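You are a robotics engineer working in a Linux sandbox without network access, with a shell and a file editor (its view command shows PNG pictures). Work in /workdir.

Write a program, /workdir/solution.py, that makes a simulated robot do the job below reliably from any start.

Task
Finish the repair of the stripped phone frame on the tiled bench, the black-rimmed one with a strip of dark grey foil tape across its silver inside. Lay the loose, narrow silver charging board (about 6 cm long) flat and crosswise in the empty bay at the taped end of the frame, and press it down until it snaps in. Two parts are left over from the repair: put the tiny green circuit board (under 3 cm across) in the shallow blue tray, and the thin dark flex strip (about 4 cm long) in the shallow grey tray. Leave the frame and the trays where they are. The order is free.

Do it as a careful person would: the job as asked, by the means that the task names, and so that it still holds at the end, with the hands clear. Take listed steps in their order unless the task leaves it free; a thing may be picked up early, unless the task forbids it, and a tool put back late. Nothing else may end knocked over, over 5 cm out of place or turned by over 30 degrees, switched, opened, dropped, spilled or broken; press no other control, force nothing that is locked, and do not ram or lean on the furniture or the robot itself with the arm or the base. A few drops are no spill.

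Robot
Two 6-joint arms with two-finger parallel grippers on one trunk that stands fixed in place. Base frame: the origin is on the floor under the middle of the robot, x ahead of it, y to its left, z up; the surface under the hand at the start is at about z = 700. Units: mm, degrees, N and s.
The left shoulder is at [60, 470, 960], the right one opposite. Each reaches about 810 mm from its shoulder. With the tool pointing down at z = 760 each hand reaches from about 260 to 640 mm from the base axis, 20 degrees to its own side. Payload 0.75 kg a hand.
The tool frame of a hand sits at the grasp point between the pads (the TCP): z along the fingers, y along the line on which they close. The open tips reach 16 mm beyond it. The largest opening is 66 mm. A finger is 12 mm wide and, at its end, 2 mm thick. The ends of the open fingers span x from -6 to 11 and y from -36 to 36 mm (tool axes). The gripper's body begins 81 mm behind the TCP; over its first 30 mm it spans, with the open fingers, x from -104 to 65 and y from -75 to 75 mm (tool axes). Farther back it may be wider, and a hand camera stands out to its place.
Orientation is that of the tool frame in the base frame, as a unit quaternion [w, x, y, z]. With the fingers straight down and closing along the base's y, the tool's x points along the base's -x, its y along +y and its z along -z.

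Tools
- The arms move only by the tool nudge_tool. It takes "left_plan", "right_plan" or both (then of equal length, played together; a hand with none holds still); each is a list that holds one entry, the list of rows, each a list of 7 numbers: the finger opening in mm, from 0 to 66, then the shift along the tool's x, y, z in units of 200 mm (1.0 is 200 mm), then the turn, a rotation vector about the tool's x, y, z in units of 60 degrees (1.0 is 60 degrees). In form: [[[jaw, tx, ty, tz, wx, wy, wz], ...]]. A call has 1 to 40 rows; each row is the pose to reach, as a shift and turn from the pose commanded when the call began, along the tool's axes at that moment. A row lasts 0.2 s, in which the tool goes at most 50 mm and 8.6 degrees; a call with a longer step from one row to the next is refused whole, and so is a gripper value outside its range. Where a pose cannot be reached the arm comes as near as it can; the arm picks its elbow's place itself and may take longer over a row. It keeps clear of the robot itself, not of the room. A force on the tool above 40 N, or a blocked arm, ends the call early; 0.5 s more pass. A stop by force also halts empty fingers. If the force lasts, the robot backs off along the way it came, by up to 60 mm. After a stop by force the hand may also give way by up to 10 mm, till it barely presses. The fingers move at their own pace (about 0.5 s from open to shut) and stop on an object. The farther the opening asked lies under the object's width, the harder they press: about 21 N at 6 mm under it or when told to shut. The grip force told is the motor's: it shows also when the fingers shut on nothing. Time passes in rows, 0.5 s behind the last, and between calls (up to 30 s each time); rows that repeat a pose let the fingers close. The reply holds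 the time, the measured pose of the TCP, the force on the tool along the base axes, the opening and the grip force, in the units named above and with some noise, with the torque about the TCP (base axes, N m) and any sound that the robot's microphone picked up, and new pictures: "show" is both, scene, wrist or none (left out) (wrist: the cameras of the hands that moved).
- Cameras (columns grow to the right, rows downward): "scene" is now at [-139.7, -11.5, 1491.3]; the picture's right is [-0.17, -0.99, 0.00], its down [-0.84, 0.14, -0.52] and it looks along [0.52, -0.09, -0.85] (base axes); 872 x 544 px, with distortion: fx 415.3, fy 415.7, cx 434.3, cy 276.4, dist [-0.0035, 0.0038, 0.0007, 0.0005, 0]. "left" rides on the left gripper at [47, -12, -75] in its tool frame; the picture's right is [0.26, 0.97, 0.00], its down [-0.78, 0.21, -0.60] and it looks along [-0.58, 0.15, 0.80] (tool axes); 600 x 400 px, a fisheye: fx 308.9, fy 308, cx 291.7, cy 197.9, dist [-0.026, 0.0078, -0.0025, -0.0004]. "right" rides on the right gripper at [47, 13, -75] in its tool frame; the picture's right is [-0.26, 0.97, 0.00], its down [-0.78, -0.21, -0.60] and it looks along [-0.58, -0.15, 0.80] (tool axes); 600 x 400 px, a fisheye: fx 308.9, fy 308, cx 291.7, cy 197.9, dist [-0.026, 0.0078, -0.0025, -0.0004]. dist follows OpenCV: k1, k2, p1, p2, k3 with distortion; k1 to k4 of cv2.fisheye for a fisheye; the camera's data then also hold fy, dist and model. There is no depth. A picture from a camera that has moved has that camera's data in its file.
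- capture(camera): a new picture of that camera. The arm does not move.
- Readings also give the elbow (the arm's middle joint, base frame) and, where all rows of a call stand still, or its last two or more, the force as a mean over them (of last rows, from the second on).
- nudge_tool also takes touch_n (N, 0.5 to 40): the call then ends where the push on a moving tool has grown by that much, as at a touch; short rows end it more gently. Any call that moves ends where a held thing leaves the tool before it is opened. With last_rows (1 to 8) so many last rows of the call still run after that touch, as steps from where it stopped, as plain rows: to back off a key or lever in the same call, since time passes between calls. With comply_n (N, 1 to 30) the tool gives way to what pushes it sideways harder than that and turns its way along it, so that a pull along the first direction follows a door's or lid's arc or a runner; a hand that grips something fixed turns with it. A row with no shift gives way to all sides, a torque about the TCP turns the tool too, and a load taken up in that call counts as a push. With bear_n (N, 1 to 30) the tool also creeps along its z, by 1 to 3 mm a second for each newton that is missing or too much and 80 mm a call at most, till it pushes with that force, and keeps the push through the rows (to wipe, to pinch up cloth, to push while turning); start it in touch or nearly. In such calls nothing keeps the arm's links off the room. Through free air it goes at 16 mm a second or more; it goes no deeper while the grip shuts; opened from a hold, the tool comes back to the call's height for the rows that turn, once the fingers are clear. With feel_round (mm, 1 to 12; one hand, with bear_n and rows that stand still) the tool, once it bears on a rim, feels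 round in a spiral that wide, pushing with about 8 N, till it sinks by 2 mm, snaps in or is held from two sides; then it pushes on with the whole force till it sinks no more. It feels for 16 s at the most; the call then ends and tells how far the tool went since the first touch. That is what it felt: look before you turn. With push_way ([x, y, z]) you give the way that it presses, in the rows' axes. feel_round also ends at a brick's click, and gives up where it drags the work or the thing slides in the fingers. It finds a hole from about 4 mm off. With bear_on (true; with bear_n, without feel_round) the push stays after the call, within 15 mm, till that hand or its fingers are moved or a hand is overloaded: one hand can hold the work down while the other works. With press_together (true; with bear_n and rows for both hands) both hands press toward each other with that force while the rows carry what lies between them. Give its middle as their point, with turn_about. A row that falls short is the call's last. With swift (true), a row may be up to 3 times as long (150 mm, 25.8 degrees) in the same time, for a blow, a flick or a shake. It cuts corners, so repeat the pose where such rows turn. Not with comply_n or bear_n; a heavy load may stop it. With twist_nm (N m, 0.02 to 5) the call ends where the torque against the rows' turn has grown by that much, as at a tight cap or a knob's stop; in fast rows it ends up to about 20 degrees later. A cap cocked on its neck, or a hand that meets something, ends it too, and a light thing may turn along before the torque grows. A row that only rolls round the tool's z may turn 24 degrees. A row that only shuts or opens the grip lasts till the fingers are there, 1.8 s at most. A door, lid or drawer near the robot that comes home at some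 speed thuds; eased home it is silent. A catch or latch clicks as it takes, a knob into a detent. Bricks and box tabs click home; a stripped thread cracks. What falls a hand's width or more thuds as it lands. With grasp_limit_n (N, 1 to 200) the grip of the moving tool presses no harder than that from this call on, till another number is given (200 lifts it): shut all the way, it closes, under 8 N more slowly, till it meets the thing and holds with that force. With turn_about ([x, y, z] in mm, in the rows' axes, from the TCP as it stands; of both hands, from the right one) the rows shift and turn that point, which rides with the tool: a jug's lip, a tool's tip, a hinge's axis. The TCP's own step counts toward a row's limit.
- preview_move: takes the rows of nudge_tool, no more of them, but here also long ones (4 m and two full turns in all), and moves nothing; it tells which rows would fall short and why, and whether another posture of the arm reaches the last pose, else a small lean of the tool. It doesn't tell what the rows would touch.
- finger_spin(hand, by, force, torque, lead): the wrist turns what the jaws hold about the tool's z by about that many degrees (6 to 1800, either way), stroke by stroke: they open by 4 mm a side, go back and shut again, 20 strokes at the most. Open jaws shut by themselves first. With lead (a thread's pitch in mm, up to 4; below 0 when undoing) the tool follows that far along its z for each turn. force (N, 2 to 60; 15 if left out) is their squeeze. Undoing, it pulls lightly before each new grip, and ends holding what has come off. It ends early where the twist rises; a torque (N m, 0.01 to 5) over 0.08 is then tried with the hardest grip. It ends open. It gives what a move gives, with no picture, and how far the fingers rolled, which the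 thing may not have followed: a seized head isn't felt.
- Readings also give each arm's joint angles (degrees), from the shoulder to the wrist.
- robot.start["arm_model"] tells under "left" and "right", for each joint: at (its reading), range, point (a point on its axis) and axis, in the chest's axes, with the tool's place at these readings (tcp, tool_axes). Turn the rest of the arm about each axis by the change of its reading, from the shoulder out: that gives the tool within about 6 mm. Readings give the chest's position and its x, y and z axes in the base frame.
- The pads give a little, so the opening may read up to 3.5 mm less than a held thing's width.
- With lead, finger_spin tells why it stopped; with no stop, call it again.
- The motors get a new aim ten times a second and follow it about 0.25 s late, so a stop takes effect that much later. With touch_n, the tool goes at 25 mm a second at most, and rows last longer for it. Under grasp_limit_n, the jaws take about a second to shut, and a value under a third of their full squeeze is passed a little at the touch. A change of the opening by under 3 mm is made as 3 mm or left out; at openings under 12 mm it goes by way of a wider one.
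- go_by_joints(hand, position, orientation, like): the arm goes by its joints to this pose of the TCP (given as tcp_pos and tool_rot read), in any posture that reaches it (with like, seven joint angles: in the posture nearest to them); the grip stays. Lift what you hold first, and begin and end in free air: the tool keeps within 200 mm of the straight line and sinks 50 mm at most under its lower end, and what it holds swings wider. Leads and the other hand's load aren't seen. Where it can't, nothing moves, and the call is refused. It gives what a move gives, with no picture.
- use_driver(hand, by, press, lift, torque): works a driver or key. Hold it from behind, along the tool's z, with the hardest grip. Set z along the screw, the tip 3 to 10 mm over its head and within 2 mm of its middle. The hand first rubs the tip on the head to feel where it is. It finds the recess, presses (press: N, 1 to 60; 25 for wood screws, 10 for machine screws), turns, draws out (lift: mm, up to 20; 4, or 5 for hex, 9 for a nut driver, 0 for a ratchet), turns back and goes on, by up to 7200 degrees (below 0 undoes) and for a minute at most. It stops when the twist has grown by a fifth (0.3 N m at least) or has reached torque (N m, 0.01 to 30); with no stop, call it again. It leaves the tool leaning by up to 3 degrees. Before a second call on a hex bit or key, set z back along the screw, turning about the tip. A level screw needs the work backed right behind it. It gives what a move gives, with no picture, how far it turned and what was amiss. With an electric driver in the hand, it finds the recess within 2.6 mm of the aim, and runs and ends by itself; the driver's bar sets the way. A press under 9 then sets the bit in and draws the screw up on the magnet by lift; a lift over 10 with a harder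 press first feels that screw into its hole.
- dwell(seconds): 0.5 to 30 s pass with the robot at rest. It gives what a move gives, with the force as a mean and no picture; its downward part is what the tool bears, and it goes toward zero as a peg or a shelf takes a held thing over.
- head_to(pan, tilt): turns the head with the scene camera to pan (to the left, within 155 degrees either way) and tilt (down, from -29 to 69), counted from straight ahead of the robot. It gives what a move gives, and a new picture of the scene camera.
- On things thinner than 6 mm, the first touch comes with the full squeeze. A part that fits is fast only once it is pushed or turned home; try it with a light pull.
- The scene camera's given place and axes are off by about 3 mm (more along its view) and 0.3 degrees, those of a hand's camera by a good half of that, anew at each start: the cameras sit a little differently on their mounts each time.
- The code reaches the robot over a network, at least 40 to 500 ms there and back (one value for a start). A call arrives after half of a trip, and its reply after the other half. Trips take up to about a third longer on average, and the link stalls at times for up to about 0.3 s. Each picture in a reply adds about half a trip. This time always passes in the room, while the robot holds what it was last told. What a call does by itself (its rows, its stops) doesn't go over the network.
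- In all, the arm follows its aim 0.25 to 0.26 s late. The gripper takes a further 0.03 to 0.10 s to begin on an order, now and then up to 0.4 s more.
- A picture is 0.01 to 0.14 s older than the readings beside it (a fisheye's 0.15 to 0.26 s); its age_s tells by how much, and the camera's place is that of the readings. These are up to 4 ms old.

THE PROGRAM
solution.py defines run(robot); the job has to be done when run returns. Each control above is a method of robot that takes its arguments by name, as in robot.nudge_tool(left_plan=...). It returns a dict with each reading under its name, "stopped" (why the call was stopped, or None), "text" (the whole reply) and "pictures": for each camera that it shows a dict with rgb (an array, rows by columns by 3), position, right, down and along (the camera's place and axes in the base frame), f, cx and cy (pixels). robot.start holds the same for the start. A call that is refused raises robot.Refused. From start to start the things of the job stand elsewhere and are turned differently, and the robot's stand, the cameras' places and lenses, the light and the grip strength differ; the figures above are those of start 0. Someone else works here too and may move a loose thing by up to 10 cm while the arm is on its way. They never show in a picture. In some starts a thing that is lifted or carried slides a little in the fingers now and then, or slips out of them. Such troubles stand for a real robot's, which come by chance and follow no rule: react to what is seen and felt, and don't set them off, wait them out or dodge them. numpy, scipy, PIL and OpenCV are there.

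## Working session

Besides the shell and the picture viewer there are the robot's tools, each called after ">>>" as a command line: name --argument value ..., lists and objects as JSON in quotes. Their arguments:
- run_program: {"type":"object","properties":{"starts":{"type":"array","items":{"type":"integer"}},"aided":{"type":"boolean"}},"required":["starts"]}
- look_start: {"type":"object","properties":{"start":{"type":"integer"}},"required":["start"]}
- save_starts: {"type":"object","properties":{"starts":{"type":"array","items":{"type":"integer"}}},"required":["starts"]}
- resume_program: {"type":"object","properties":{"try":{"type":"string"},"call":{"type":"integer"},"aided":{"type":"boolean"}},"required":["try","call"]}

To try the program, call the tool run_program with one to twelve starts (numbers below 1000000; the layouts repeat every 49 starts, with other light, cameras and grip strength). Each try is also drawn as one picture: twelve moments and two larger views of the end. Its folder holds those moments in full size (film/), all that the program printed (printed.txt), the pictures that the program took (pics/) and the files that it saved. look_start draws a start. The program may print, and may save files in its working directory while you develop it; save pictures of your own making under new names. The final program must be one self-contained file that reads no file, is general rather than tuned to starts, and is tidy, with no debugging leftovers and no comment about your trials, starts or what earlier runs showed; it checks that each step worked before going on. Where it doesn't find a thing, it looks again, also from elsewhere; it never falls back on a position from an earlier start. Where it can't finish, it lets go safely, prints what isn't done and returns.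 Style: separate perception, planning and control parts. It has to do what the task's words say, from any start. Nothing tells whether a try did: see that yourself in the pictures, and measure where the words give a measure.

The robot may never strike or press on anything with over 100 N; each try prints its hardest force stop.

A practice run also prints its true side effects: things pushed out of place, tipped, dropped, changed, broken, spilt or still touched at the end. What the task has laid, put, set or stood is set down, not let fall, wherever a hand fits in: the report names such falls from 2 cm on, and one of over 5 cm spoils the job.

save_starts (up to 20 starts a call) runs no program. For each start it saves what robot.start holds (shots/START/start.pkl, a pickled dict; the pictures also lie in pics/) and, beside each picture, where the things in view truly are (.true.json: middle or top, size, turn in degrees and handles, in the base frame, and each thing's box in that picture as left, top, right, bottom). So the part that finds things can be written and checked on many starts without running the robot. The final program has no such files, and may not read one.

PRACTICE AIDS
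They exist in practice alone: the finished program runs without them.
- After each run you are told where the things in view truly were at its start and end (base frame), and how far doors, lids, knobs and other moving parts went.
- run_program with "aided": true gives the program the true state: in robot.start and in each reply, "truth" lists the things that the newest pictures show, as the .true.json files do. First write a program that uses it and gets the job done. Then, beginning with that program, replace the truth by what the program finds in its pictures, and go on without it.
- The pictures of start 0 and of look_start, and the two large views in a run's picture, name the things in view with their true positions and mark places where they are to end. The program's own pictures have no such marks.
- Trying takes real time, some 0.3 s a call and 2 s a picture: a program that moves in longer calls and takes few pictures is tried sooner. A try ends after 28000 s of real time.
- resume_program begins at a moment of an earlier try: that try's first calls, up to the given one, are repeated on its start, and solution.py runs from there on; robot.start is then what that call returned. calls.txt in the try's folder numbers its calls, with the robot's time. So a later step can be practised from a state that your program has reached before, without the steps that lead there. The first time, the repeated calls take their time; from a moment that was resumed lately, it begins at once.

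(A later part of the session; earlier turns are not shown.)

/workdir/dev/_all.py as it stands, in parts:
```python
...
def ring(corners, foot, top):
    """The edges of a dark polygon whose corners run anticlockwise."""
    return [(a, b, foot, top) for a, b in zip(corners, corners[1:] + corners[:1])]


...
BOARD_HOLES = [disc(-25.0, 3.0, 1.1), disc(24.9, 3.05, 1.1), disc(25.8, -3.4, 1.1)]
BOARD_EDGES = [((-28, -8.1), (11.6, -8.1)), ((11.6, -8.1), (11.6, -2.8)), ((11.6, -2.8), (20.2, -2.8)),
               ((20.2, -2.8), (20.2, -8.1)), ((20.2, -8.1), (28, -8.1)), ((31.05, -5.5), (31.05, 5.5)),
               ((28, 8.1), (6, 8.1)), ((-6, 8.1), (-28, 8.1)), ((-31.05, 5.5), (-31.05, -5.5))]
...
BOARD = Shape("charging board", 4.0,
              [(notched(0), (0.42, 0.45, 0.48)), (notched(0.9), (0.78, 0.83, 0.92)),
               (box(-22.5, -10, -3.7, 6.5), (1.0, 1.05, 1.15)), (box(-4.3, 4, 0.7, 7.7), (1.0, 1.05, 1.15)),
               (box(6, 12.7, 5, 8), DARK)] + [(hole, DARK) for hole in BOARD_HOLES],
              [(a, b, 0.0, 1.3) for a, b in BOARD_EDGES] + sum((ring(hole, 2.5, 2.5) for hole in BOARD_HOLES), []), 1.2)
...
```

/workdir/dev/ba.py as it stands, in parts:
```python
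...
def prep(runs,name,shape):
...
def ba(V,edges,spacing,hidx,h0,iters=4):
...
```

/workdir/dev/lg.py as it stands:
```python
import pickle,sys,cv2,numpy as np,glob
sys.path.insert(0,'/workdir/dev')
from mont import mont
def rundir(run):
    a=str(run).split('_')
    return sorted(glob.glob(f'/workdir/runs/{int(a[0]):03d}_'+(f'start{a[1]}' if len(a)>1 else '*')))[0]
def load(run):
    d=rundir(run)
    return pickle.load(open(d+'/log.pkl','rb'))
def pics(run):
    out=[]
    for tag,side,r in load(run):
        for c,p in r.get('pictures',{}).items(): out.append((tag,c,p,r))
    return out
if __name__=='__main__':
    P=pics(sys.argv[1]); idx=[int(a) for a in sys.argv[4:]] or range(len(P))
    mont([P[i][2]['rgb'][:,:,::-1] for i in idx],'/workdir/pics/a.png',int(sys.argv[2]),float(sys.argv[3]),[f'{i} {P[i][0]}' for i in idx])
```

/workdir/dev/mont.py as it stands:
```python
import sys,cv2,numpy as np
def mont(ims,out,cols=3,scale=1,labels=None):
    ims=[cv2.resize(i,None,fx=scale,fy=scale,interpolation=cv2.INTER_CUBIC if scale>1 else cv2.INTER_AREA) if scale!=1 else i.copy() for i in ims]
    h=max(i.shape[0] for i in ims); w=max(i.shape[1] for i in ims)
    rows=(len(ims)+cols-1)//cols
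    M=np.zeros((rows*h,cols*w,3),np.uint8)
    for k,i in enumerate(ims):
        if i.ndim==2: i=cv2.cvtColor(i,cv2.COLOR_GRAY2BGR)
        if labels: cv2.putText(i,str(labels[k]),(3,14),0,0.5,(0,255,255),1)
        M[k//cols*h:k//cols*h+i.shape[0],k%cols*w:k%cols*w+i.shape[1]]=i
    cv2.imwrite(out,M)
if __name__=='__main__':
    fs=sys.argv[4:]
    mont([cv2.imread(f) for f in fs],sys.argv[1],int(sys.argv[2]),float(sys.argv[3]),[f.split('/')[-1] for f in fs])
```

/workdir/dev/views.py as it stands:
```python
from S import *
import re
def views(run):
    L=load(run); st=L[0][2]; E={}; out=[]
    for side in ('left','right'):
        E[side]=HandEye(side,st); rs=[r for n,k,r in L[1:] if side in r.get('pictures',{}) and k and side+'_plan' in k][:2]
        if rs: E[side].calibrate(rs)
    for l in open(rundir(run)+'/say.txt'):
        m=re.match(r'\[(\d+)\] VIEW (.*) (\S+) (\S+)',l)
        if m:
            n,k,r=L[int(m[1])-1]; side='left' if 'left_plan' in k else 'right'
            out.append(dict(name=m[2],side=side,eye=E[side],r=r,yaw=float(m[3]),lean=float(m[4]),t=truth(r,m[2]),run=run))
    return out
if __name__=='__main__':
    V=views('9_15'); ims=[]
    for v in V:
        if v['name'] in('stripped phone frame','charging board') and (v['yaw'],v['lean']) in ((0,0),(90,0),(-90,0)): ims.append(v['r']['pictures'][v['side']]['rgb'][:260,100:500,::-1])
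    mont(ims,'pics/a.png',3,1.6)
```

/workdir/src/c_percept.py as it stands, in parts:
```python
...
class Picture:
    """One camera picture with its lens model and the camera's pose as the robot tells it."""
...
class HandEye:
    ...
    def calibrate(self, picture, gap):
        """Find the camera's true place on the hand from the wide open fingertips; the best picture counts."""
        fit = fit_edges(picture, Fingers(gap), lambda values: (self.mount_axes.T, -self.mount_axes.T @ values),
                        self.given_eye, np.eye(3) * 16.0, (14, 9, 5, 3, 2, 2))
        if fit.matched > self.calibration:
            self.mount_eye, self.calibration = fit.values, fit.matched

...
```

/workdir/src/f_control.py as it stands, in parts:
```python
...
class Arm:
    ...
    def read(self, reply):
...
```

```bash
cd /workdir && cut -c1-330 runs/012_start3/say.txt | grep -v '^\(left\|right\|chest\|head\)_*' ; python3 dev/lg.py 12 4 0.75 $(seq 4 19) 2>/dev/null || python3 dev/lg.py 12 4 0.75
```

```text
[4] move left [ 380.  260. 1040.] miss [ 1.46 -0.26  1.29]
[5] move right [ 380. -260. 1040.] miss [ 0.9  -0.71  2.78]
[6] survey [(0.72, 505, 270), (0.39, 415, -240), (0.38, 505, 220)]
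[6] survey [(0.65, 415, -240), (0.52, 505, 270), (0.41, 885, 205)]
[6] survey [(0.76, 426, 21), (0.62, 354, 42), (0.52, 855, -309)]
[6] survey [(0.75, 374, 278), (0.47, 374, 278), (0.46, 656, 326), (0.43, 514, -190), (0.42, 514, -190)]
[6] survey [(0.81, 282, -154), (0.79, 38, 452), (0.76, 280, -146), (0.75, 438, 54), (0.74, 432, -18)]
[6] survey [(0.52, 372, 176), (0.41, 514, -208), (0.39, 130, -458), (0.38, 518, -274), (0.38, 518, -274)]
[6] blue tray(505.0,270.0,92.2) grey tray(415.0,-240.0,4.4) phone frame(426.0,21.0,344.2) green board(374.0,278.0,207.3) flex strip(282.0,-154.0,99.0) charging board(372.0,176.0,0.0) can(564.0,504.0,0.0)
[6] PLAN Hold(side='left', grip=Grip(x=0.0, y=4.0, z=1.5, yaw=90.0, width=8.2, depth=2.5, cost=0.0), flip=0.0, lean=-5) charging board(365.8,37.9,434.2)
[7] move left [372. 180. 770.] miss [ 1.15 -0.33  0.31]
[8] move left [372.   180.   741.93] miss [0.08 0.41 0.67]
[9] locate charging board(370.3,177.8,357.7) likeness [0.64] seen 1.0 matched 0.85 [ 1.51 -2.41  0.1 ] [0.49 1.93 1.28]
[10] move left [370.49 181.77 717.93] miss [0.44 0.21 0.18]
[11] locate charging board(369.5,178.1,357.4) likeness [0.51] seen 0.79 matched 0.85 [ 1.29 -2.5   0.47] [0.33 1.51 0.84]
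[12] move left [369.67 182.07 706.93] miss [-0.79  0.97  0.14]
[13] locate charging board(369.4,177.8,357.3) likeness [0.44] seen 0.76 matched 0.86 [ 1.36 -2.96  0.48] [0.24 1.22 0.6 ]
[17] settled 4 [ 0.03 -0.09 -0.88  0.07 -0.   -0.03]
[18] locate charging board(369.2,178.0,357.2) likeness [0.42] seen 0.72 matched 0.79 [ 1.25 -2.99  0.49] [0.25 1.1  0.51]
[19] down [ 1.25 -0.27  0.77] [ 0.05 -0.18 -0.13] [-8.44  9.04 11.12]
[20] shut 7.7 [ 0.72 -1.09 -0.63] [-6.4   6.06  9.04]
[21] move left [369.43 182.04 713.93] miss [-0.02  0.25 -0.84]
[21] lifted 7.7
[22] ([370.0, 180.0, 714.0], -90.0, 0, [712.0, 716.0])
[22] held [ 0.07 -0.17 -0.32 -1.34  0.26 -0.69] [0.11 0.12 0.24 0.88 1.91 0.36] seen 0.76 matched 0.72
[23] move left [369.6  182.18 742.  ] miss [ 0.7  -0.98 -0.11]
[25] move left [361.9   38.89 742.  ] miss [ 0.52 -0.62  1.46]
[26] move left [361.9   38.89 735.1 ] miss [ 0.51 -0.56  1.96]
[27] ([364.0, 39.0, 737.0], -14.0, 3, [733.0, 740.0]) ([425.0, 24.0, 703.0], -17.0, 0, [700.0, 705.0])
[27] held [-0.24  0.02  0.35  0.14  1.19  0.12] [0.11 0.1  0.23 0.76 1.79 0.31] seen 0.76 matched 0.68
[27] locate phone frame(427.0,18.4,340.4) likeness [0.46] seen 0.6 matched 0.88 [-0.37 -2.33  0.92] [0.43 1.   0.57]
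[27] miss [  1.97   2.   -31.96  -0.21   0.96  -3.19]
[28] move left [364.38  40.41 717.47] miss [ 1.04 -1.15  1.68]
[29] ([368.0, 40.0, 720.0], -17.0, 2, [717.0, 724.0]) ([425.0, 24.0, 703.0], -17.0, 0, [700.0, 705.0])
[29] held [-1.73 -0.57  0.03 -1.94 -0.78  3.03] [0.14 0.18 0.29 1.25 2.4  0.47] seen 0.69 matched 0.43
[29] locate phone frame(426.2,18.5,340.4) likeness [0.45] seen 0.6 matched 0.9 [-0.12 -2.04  1.17] [0.33 0.8  0.51]
[29] miss [ -1.77   1.38 -15.93  -0.15  -0.12  -0.26]
[30] move left [363.67  40.52 709.47] miss [ 1.25 -0.48  1.46]
[31] ([367.0, 41.0, 712.0], -18.0, 2, [709.0, 715.0]) ([425.0, 24.0, 703.0], -17.0, 0, [700.0, 705.0])
[31] held [ 3.45 -0.85 -1.87 -1.92  1.12 -0.68] [0.1  0.34 0.23 1.96 2.3  0.63] seen 0.8 matched 0.53
[31] locate phone frame(425.7,18.6,340.5) likeness [0.44] seen 0.59 matched 0.88 [ 0.17 -1.8   1.49] [0.29 0.67 0.44]
[31] miss [-1.83  0.58 -7.86 -0.11 -0.14 -0.04]
[34] settled 3 [-0.19  0.12 -0.38 -0.07  0.09  0.31]
[35] ([366.0, 41.0, 710.0], -18.0, 2, [707.0, 713.0]) ([425.0, 24.0, 703.0], -17.0, 0, [700.0, 705.0])
[35] held [-1.32 -0.51 -1.02 -3.13  1.95  2.86] [0.14 0.16 0.37 1.29 3.04 0.55] seen 0.69 matched 0.4
[35] locate phone frame(425.7,18.7,340.5) likeness [0.45] seen 0.6 matched 0.84 [ 0.29 -1.71  1.66] [0.26 0.58 0.38]
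[35] miss [-0.19  0.2  -5.59 -0.19 -0.19  0.29]
[35] settled 0 [-0.19  0.2  -0.59 -0.19 -0.19  0.29]
[36] ([366.0, 41.0, 710.0], -18.0, 2, [707.0, 713.0]) ([425.0, 24.0, 703.0], -17.0, 0, [700.0, 705.0])
[36] held [-1.41 -0.49 -0.96 -2.94  1.73  3.16] [0.16 0.17 0.43 1.34 3.31 0.58] seen 0.69 matched 0.3
[36] locate phone frame(425.6,18.7,340.5) likeness [0.45] seen 0.6 matched 0.87 [ 0.33 -1.65  1.76] [0.23 0.52 0.34]
[36] miss [-0.07  0.16 -5.82 -0.25 -0.29  0.29]
[37] time: 109.7
[38] held [ 2.5   0.46 -0.46 -2.32  1.78 -1.15] [0.12 0.11 0.29 0.84 2.38 0.33] seen 0.78 matched 0.46
[38] F 2 [ 1.88 -2.17  8.13] miss [ 0.25 -0.03 -0.95  0.15 -0.02  0.18] 7.7 ([365.0, 42.0, 706.0], -18.0, 4, [702.0, 709.0])
[39] time: 113.6
[40] held [ 2.25  0.4  -0.63 -2.58  2.23 -1.24] [0.14 0.13 0.35 1.02 3.47 0.38] seen 0.77 matched 0.51
[40] F 6 [-6.73 10.13 13.08] miss [-0.35  0.73 -0.05  0.04  0.    0.18] 7.7 ([366.0, 41.0, 705.0], -18.0, 3, [701.0, 708.0])
[41] time: 117.9
[42] held [ 2.32  0.38 -0.25 -1.59  1.68 -1.19] [0.22 0.14 0.59 1.33 2.5  0.5 ] seen 0.78 matched 0.45
[42] F 10 [ 5.74 -7.62  3.09] miss [ 0.52 -0.76 -0.06  0.18  0.09 -0.18] 7.7 ([365.0, 42.0, 705.0], -18.0, 3, [702.0, 708.0])
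[43] SOUND ['heard: snap']
[43] time: 122.7
heard: snap
[44] held [ 2.06  0.34 -0.38 -0.5   4.51 -0.67] [0.12 0.12 0.29 1.04 1.95 0.41] seen 0.77 matched 0.51
[44] F 15 [ 2.95 -5.72 26.59] miss [-0.21  0.36  1.06  0.13 -0.13  0.18] 7.7 ([365.0, 41.0, 704.0], -18.0, 2, [701.0, 706.0])
```

View /workdir/pics/a.png

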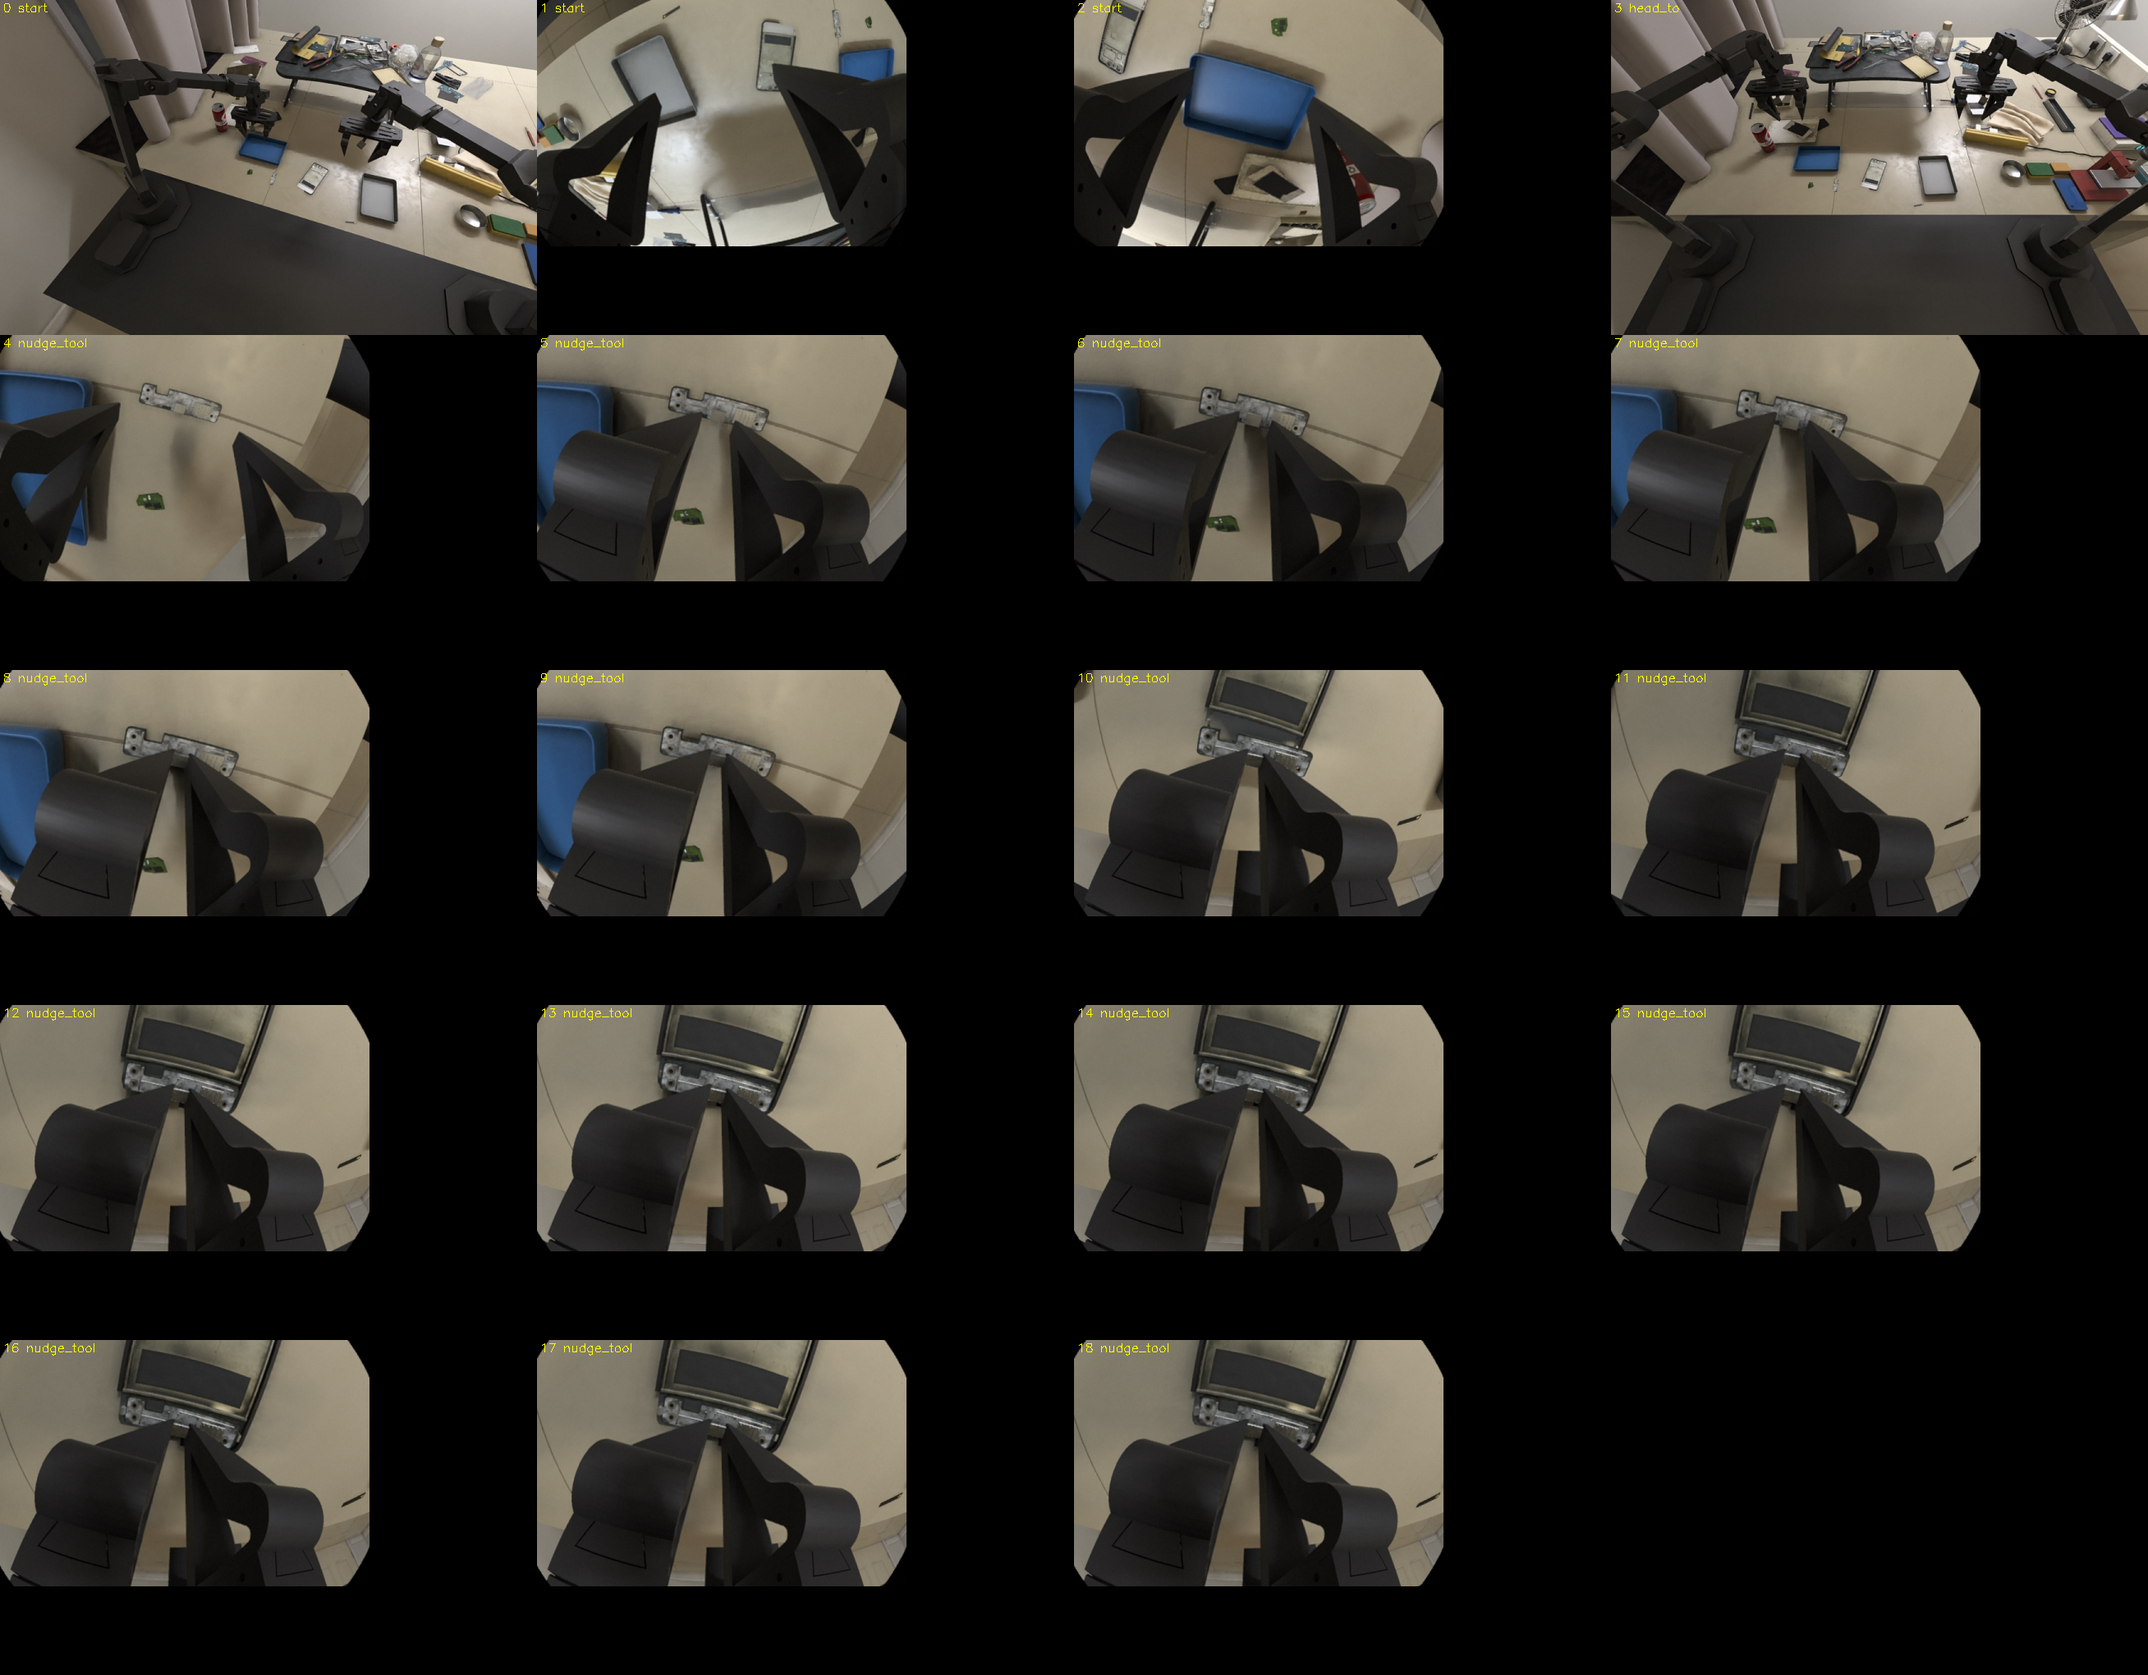

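```bash
cd /workdir && python3 - <<'E'
import sys; sys.path.insert(0,'dev')
from S import *
P=pics('12')
mont([P[i][2]['rgb'][55:200,180:420,::-1] for i in (7,9,10,11,13,15,16,17,18)],'pics/a.png',3,2.6,[7,9,10,11,13,15,16,17,18])
L=load('12'); print({k:v for k,v in L[42][2].items() if k not in('pictures','truth')})
for t in L[43][2]['truth']: print(t)
E
```

```text
{'stopped': None, 'text': "time: 122.7\nleft_tcp_pos: [358.0, 41.1, 717.7]\nleft_tool_rot: [-0.022, 0.984, -0.169, 0.045]\nleft_force: [2.9, -6.1, 26.7]\nleft_mean force: [3.36, -6.0, 26.29]\nleft_moment: [0.19, 0.28, 0.14]\nleft_finger_gap: 7.7\nleft_finger_force: 20.8\nleft_joint angles: [57.3, 52.7, 0.0, 73.6, -7.0, 52.2, -138.0]\nleft_elbow: [207.9, 238.9, 1094.0]\nright_tcp_pos: [383.4, -261.2, 1059.5]\nright_tool_rot: [0.003, -0.001, 1.0, 0.002]\nright_force: [-0.3, -0.1, 0.4]\nright_mean force: [0.07, -0.07, 0.06]\nright_moment: [0.0, -0.04, 0.01]\nright_finger_gap: 65.9\nright_finger_force: 0.0\nright_joint angles: [32.9, 4.7, 0.0, 84.3, 0.0, 90.7, 32.8]\nright_elbow: [130.8, -424.0, 1254.1]\nleft joints allow a turn about the tool's z of: [30.0, -310.0]\nchest position: [-0.3, 0.0, 960.2]\nchest axes: [[1.0, 0.0, 0.0004], [0.0, 1.0, 0.0], [-0.0004, 0.0, 1.0]]\nhead pan, tilt: [0.0, 53.9]\nheard: snap", 'time': 122.7, 'left_tcp_pos': [358.0, 41.1, 717.7], 'left_tool_rot': [-0.022, 0.984, -0.169, 0.045], 'left_force': [2.9, -6.1, 26.7], 'left_mean force': [3.36, -6.0, 26.29], 'left_moment': [0.19, 0.28, 0.14], 'left_finger_gap': 7.7, 'left_finger_force': 20.8, 'left_joint angles': [57.3, 52.7, 0.0, 73.6, -7.0, 52.2, -138.0], 'left_elbow': [207.9, 238.9, 1094.0], 'right_tcp_pos': [383.4, -261.2, 1059.5], 'right_tool_rot': [0.003, -0.001, 1.0, 0.002], 'right_force': [-0.3, -0.1, 0.4], 'right_mean force':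 [0.07, -0.07, 0.06], 'right_moment': [0.0, -0.04, 0.01], 'right_finger_gap': 65.9, 'right_finger_force': 0.0, 'right_joint angles': [32.9, 4.7, 0.0, 84.3, 0.0, 90.7, 32.8], 'right_elbow': [130.8, -424.0, 1254.1], "left joints allow a turn about the tool's z of": [30.0, -310.0], 'chest position': [-0.3, 0.0, 960.2], 'chest axes': [[1.0, 0.0, 0.0004], [0.0, 1.0, 0.0], [-0.0004, 0.0, 1.0]], 'head pan, tilt': [0.0, 53.9], 'heard': 'snap'}
{'name': 'stripped phone frame', 'centre': [425.0, 23.0, 703.0], 'size': [150.0, 72.0, 6.0], 'yaw': -17.0, 'tilt': 0, 'foot_top_z': [700.0, 706.0]}
{'name': 'small circuit board', 'centre': [371.0, 284.0, 701.0], 'size': [28.0, 24.0, 1.0], 'yaw': -152.0, 'tilt': 0, 'foot_top_z': [700.0, 701.0]}
{'name': 'board tray', 'top': [500.0, 270.0, 702.0], 'size': [176.0, 116.0], 'yaw': -90.0}
{'name': 'black flex strip', 'centre': [280.0, -149.0, 701.0], 'size': [41.0, 20.0, 1.0], 'yaw': 126.0, 'tilt': 0, 'foot_top_z': [700.0, 701.0]}
{'name': 'scrap tray', 'top': [412.0, -234.0, 702.0], 'size': [176.0, 116.0], 'yaw': 3.0}
{'name': 'charging board', 'centre': [365.0, 41.0, 704.0], 'size': [16.0, 62.0, 4.0], 'yaw': -18.0, 'tilt': 2, 'foot_top_z': [701.0, 706.0]}
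{'name': 'near board catch', 'centre': [356.0, 10.0, 703.0], 'moves': 'slides', 'axis': [-0.29, -0.96, 0.0], 'now': 0.3, 'shut_open': [0.0, 1.0]}
{'name': 'far board catch', 'centre': [375.0, 72.0, 703.0], 'moves': 'slides', 'axis': [0.29, 0.96, 0.0], 'now': -0.0, 'shut_open': [0.0, 1.0]}
{'name': 'foil tape tail', 'centre': [390.0, 38.0, 702.0], 'moves': 'turns', 'axis': [0.96, -0.29, 0.0], 'pivot': [388.0, 30.0, 702.0], 'now': -0.2, 'shut_open': [0.0, 100.0]}
{'name': 'foil tape strip', 'centre': [384.0, 19.0, 702.0], 'size': [18.0, 24.0, 0.0], 'yaw': -17.0, 'tilt': 0, 'foot_top_z': [702.0, 702.0]}
{'name': 'foil tape tail', 'centre': [395.0, 53.0, 702.0], 'moves': 'turns', 'axis': [0.96, -0.29, 0.0], 'pivot': [392.0, 45.0, 702.0], 'now': 0.2, 'shut_open': [0.0, 100.0]}
{'name': 'blue board tray', 'centre': [500.0, 270.0, 712.0], 'size': [190.0, 130.0, 24.0], 'yaw': -90.0, 'tilt': 0, 'foot_top_z': [700.0, 724.0]}
{'name': 'grey scrap tray', 'centre': [412.0, -234.0, 712.0], 'size': [190.0, 130.0, 24.0], 'yaw': 3.0, 'tilt': 0, 'foot_top_z': [700.0, 724.0]}
{'name': 'narrow charger lead tip', 'centre': [593.0, -393.0, 703.0], 'size': [24.0, 10.0, 6.0], 'yaw': 179.0, 'tilt': 0, 'foot_top_z': [700.0, 705.0]}
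{'name': 'small ivory phone shell', 'centre': [679.0, 351.0, 709.0], 'size': [81.0, 91.0, 5.0], 'yaw': -95.0, 'tilt': 2, 'foot_top_z': [705.0, 713.0]}
{'name': 'black phone back cover', 'centre': [709.0, 317.0, 702.0], 'size': [128.0, 64.0, 4.0], 'yaw': -52.0, 'tilt': 0, 'foot_top_z': [700.0, 705.0]}
```

View /workdir/pics/a.png

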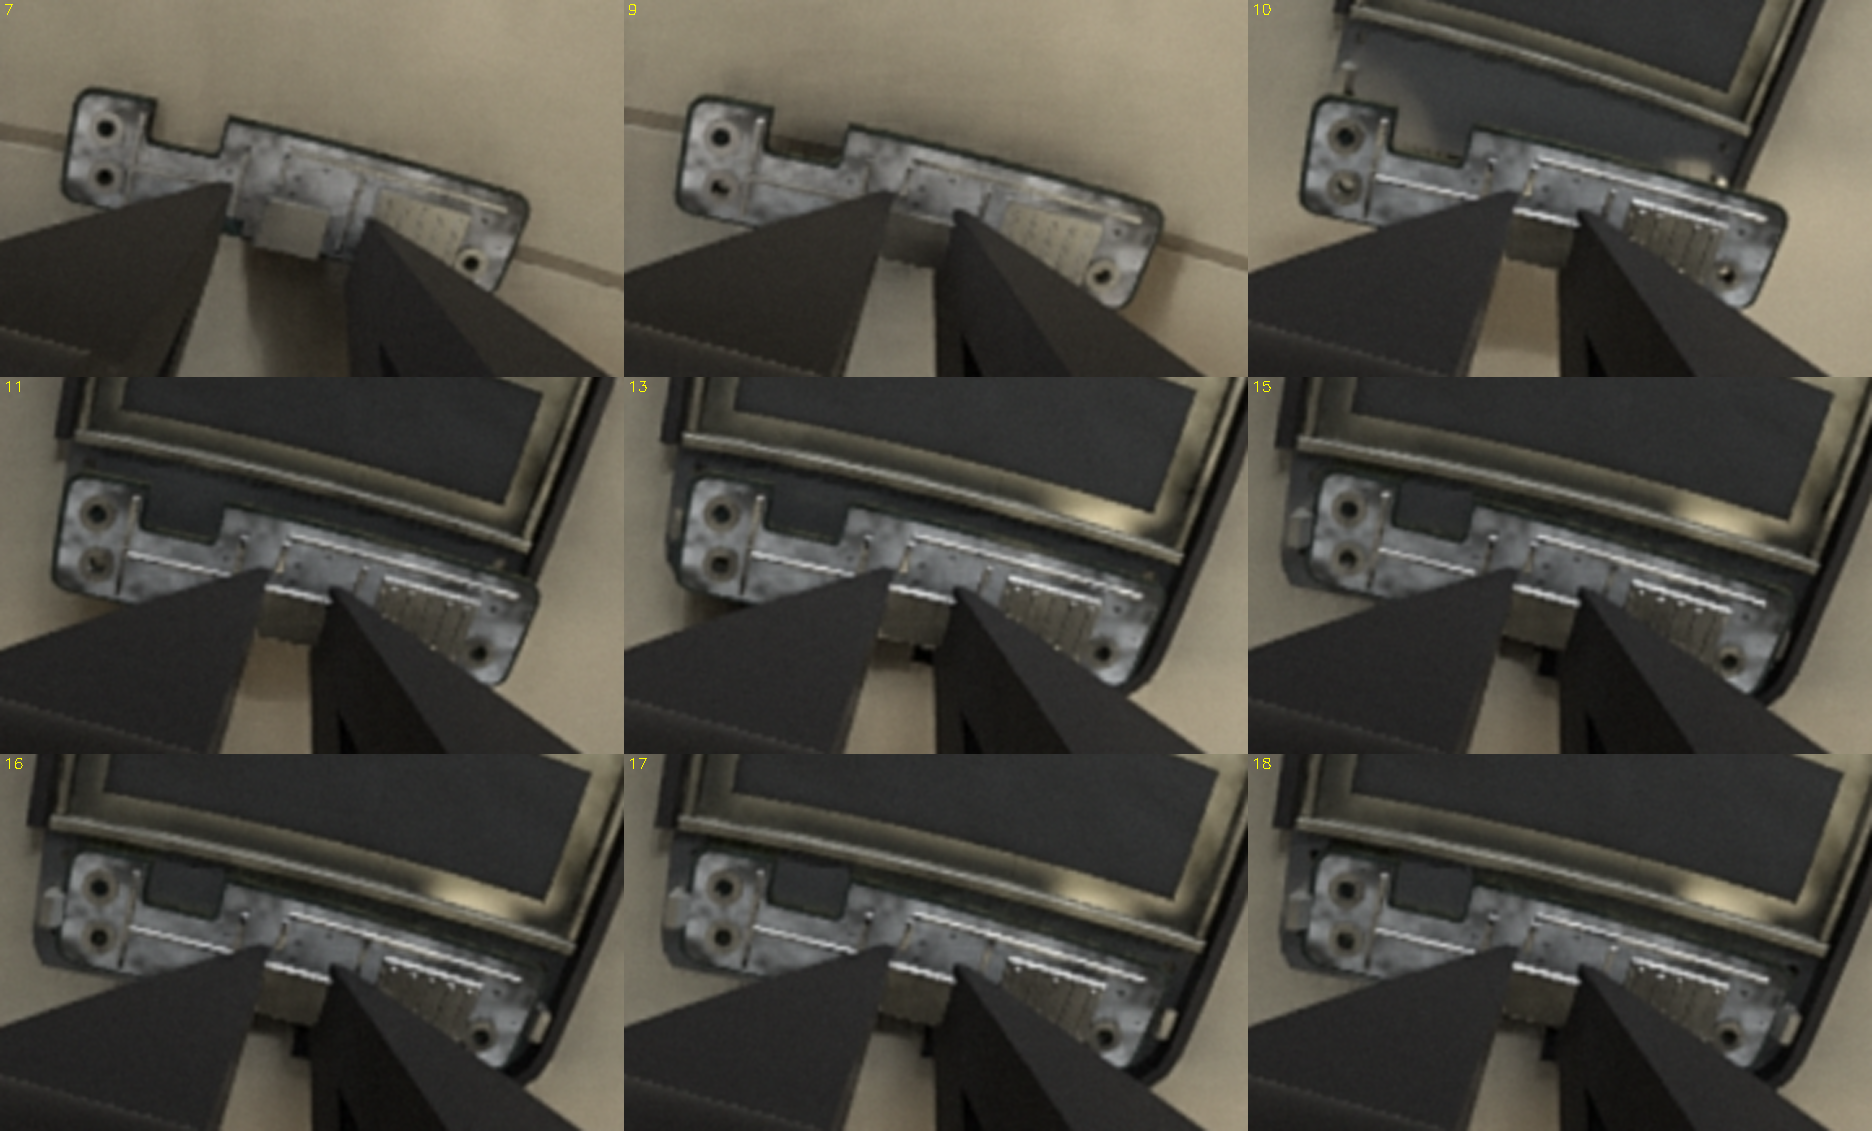

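```bash
cd /workdir && python3 - <<'E'
import sys; sys.path.insert(0,'dev')
from S import *
L=load('12')
for i,(n,k,r) in enumerate(L[17:],17):
    print(i,r['time'],r['left_finger_gap'],r['left_finger_force'],r.get('heard'),[(t['name'][:4],t['now']) for t in r.get('truth',[]) if 'catch' in t['name']],{a:b for a,b in k.items() if 'plan' not in a})
E
cat > dev/t3.py <<'E'
from ba import *
V=prep(['9_15','9_4'],'charging board',BOARD); print(len(V))
ed=[(a,b,0,1) for a,b in BOARD_EDGES]
i=0.9
inner=[((-27,-8.1+i),(10.3,-8.1+i)),((11.6-i,-6.5),(11.6-i,-2.5)),((11.6,-2.8+i),(20.2,-2.8+i)),((20.2+i,-2.5),(20.2+i,-6.5)),((22,-8.1+i),(27.5,-8.1+i)),((31.05-i,-4.5),(31.05-i,4.5)),((27.5,8.1-i),(14,8.1-i)),((-6,8.1-i),(-27,8.1-i)),((-31.05+i,4.5),(-31.05+i,-4.5))]
ed+=[(b,a,3,3) for a,b in inner]
for h in BOARD_HOLES: ed+=ring(h,2,2)
new=ba(V,ed,1.2,[0.01,2,2,2],np.array([0,1.3,2.5,1.5]),iters=4)
E
python3 dev/t3.py | head -42
```

```text
17 51.6 17.3 0.2 None [] {'show': 'wrist'}
18 55.6 17.3 0.6 None [] {}
19 58.3 7.7 21.2 None [] {'grasp_limit_n': 10, 'show': 'wrist'}
20 61.5 7.7 20.9 None [] {}
21 62.6 7.7 20.8 None [] {'show': 'wrist'}
22 65.5 7.7 20.5 None [] {}
23 72.7 7.7 21.0 None [] {}
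24 79.3 7.7 20.7 None [] {}
25 81.4 7.7 20.8 None [] {}
26 82.5 7.7 20.9 None [('far ', -0.0)] {'show': 'wrist'}
27 87.0 7.7 21.3 None [('far ', -0.0)] {}
28 88.1 7.7 21.1 None [] {'show': 'wrist'}
29 92.0 7.7 20.7 None [] {}
30 93.2 7.7 20.3 None [] {'show': 'wrist'}
31 96.8 7.7 19.7 None [] {}
32 99.2 7.7 20.9 None [] {}
33 101.5 7.7 20.5 None [] {}
34 102.6 7.7 21.3 None [] {'show': 'wrist'}
35 105.5 7.7 21.1 None [] {'show': 'wrist'}
36 109.7 7.7 21.1 None [] {}
37 110.8 7.7 20.8 None [('far ', -0.0)] {'show': 'wrist'}
38 113.6 7.7 21.3 None [('far ', -0.0)] {}
39 114.8 7.7 20.9 None [('far ', -0.0), ('near', 0.7)] {'show': 'wrist'}
40 117.9 7.7 21.0 None [('far ', 0.4), ('near', 0.2)] {}
41 119.1 7.7 19.9 None [('far ', 0.4), ('near', 0.2)] {'show': 'wrist'}
42 122.7 7.7 20.8 snap [('near', 0.4), ('far ', -0.0)] {}
43 123.8 7.7 21.0 None [('near', 0.3), ('far ', -0.0)] {'show': 'wrist'}Traceback (most recent call last):
  File "/workdir/dev/t3.py", line 2, in <module>
    V=prep(['9_15','9_4'],'charging board',BOARD); print(len(V))
  File "/workdir/dev/ba.py", line 8, in prep
    for v in views(run):
             ~~~~~^^^^^
  File "/workdir/dev/views.py", line 7, in views
    if rs: E[side].calibrate(rs)
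           ~~~~~~~~~~~~~~~~~^^^^
TypeError: HandEye.calibrate() missing 1 required positional argument: 'gap'
```

```bash
cd /workdir && python3 - <<'E'
s=open('dev/views.py').read()
s=s.replace("        if rs: E[side].calibrate(rs)\n","        if rs: E[side].calibrate(Picture(rs[0]['pictures'][side]),rs[0][side+'_finger_gap'])\n")
open('dev/views.py','w').write(s)
E
python3 dev/t3.py | sed -n '1,19p;38,42p'; python3 - <<'E'
import sys; sys.path.insert(0,'/workdir/dev')
from S import *
L=load('8')
for i,(n,k,r) in enumerate(L):
    if k and 'grasp_limit_n' in k: 
        for n,k,r in L[i:i+3]: print(i,r.get('left_finger_gap'),r.get('left_finger_force'),r.get('right_finger_gap'),r.get('right_finger_force'))
print(load('12')[19][2]['text'])
E
```

```text
20
0 [-28.    -8.18] [11.6  -8.22] used 0.9 mad 0.1
1 [11.51 -8.1 ] [11.59 -2.8 ] used 0.86 mad 0.16
2 [11.6  -2.84] [20.2  -2.83] used 0.85 mad 0.17
3 [20.08 -2.8 ] [20.2 -8.1] used 0.82 mad 0.1
4 [20.2  -8.03] [28.   -8.24] used 0.94 mad 0.09
5 [31.03 -5.5 ] [31.06  5.5 ] used 0.8 mad 0.13
6 [28.    8.27] [6.   7.92] used 0.85 mad 0.15
7 [-6.    8.08] [-28.     8.16] used 0.85 mad 0.11
8 [-31.32   5.5 ] [-31.24  -5.5 ] used 0.89 mad 0.11
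9 [10.3  -7.26] [-27.    -7.33] used 0.84 mad 0.11
10 [10.76 -2.5 ] [10.62 -6.5 ] used 0.82 mad 0.12
11 [20.2  -1.95] [11.6  -1.99] used 0.86 mad 0.09
12 [21.61 -6.5 ] [21.62 -2.5 ] used 0.78 mad 0.24
13 [27.5  -7.26] [22.   -7.23] used 0.69 mad 0.14
14 [30.05  4.5 ] [29.97 -4.5 ] used 0.86 mad 0.12
15 [14.    7.02] [27.5   7.36] used 0.73 mad 0.23
16 [-27.    7.2] [-6.    7.16] used 0.81 mad 0.13
17 [-30.22  -4.5 ] [-30.29   4.5 ] used 0.86 mad 0.11
heights [0.   1.22 2.47 1.06]
('9_15', 92, 8) [372.45  35.    -0.74   0.27   0.69   1.9   -2.64   1.08  -0.22] ([370.0, 30.0, 702.0], -90.0)
('9_4', 105, 32) [420.13 131.18   1.57   0.23   0.6   -0.98   0.73  -1.06   0.05] ([420.0, 130.0, 702.0], -90.0)
36 66.0 0.0 5.4 9.1
36 66.0 0.1 5.4 9.1
36 66.0 0.1 5.4 9.5
72 20.6 4.6 5.4 9.1
72 0.0 0.1 5.4 8.4
72 0.0 0.1 5.4 9.4
time: 58.3
left_tcp_pos: [370.2, 185.3, 715.9]
left_tool_rot: [-0.01, -0.692, 0.722, -0.015]
left_force: [-6.3, 6.5, 7.2]
left_mean force: [-6.4, 6.06, 9.04]
left_moment: [-0.27, -0.29, 0.08]
left_finger_gap: 7.7
left_finger_force: 21.2
left_joint angles: [41.9, 39.0, 0.0, 104.0, 2.2, 35.3, 127.6]
left_elbow: [235.0, 313.1, 1154.9]
right_tcp_pos: [383.4, -261.2, 1059.4]
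right_tool_rot: [0.003, -0.001, 1.0, 0.002]
right_force: [0.2, 0.1, 0.3]
right_mean force: [0.19, 0.13, -0.01]
right_moment: [0.0, -0.02, -0.01]
right_finger_gap: 65.9
right_finger_force: 0.0
right_joint angles: [32.9, 4.7, 0.0, 84.3, 0.0, 90.7, 32.7]
right_elbow: [130.8, -424.0, 1254.1]
left joints allow a turn about the tool's z of: [300.0, -40.0]
chest position: [-0.0, 0.0, 960.2]
chest axes: [[1.0, 0.0, 0.0001], [0.0, 1.0, 0.0], [-0.0001, 0.0, 1.0]]
head pan, tilt: [0.0, 53.9]
```

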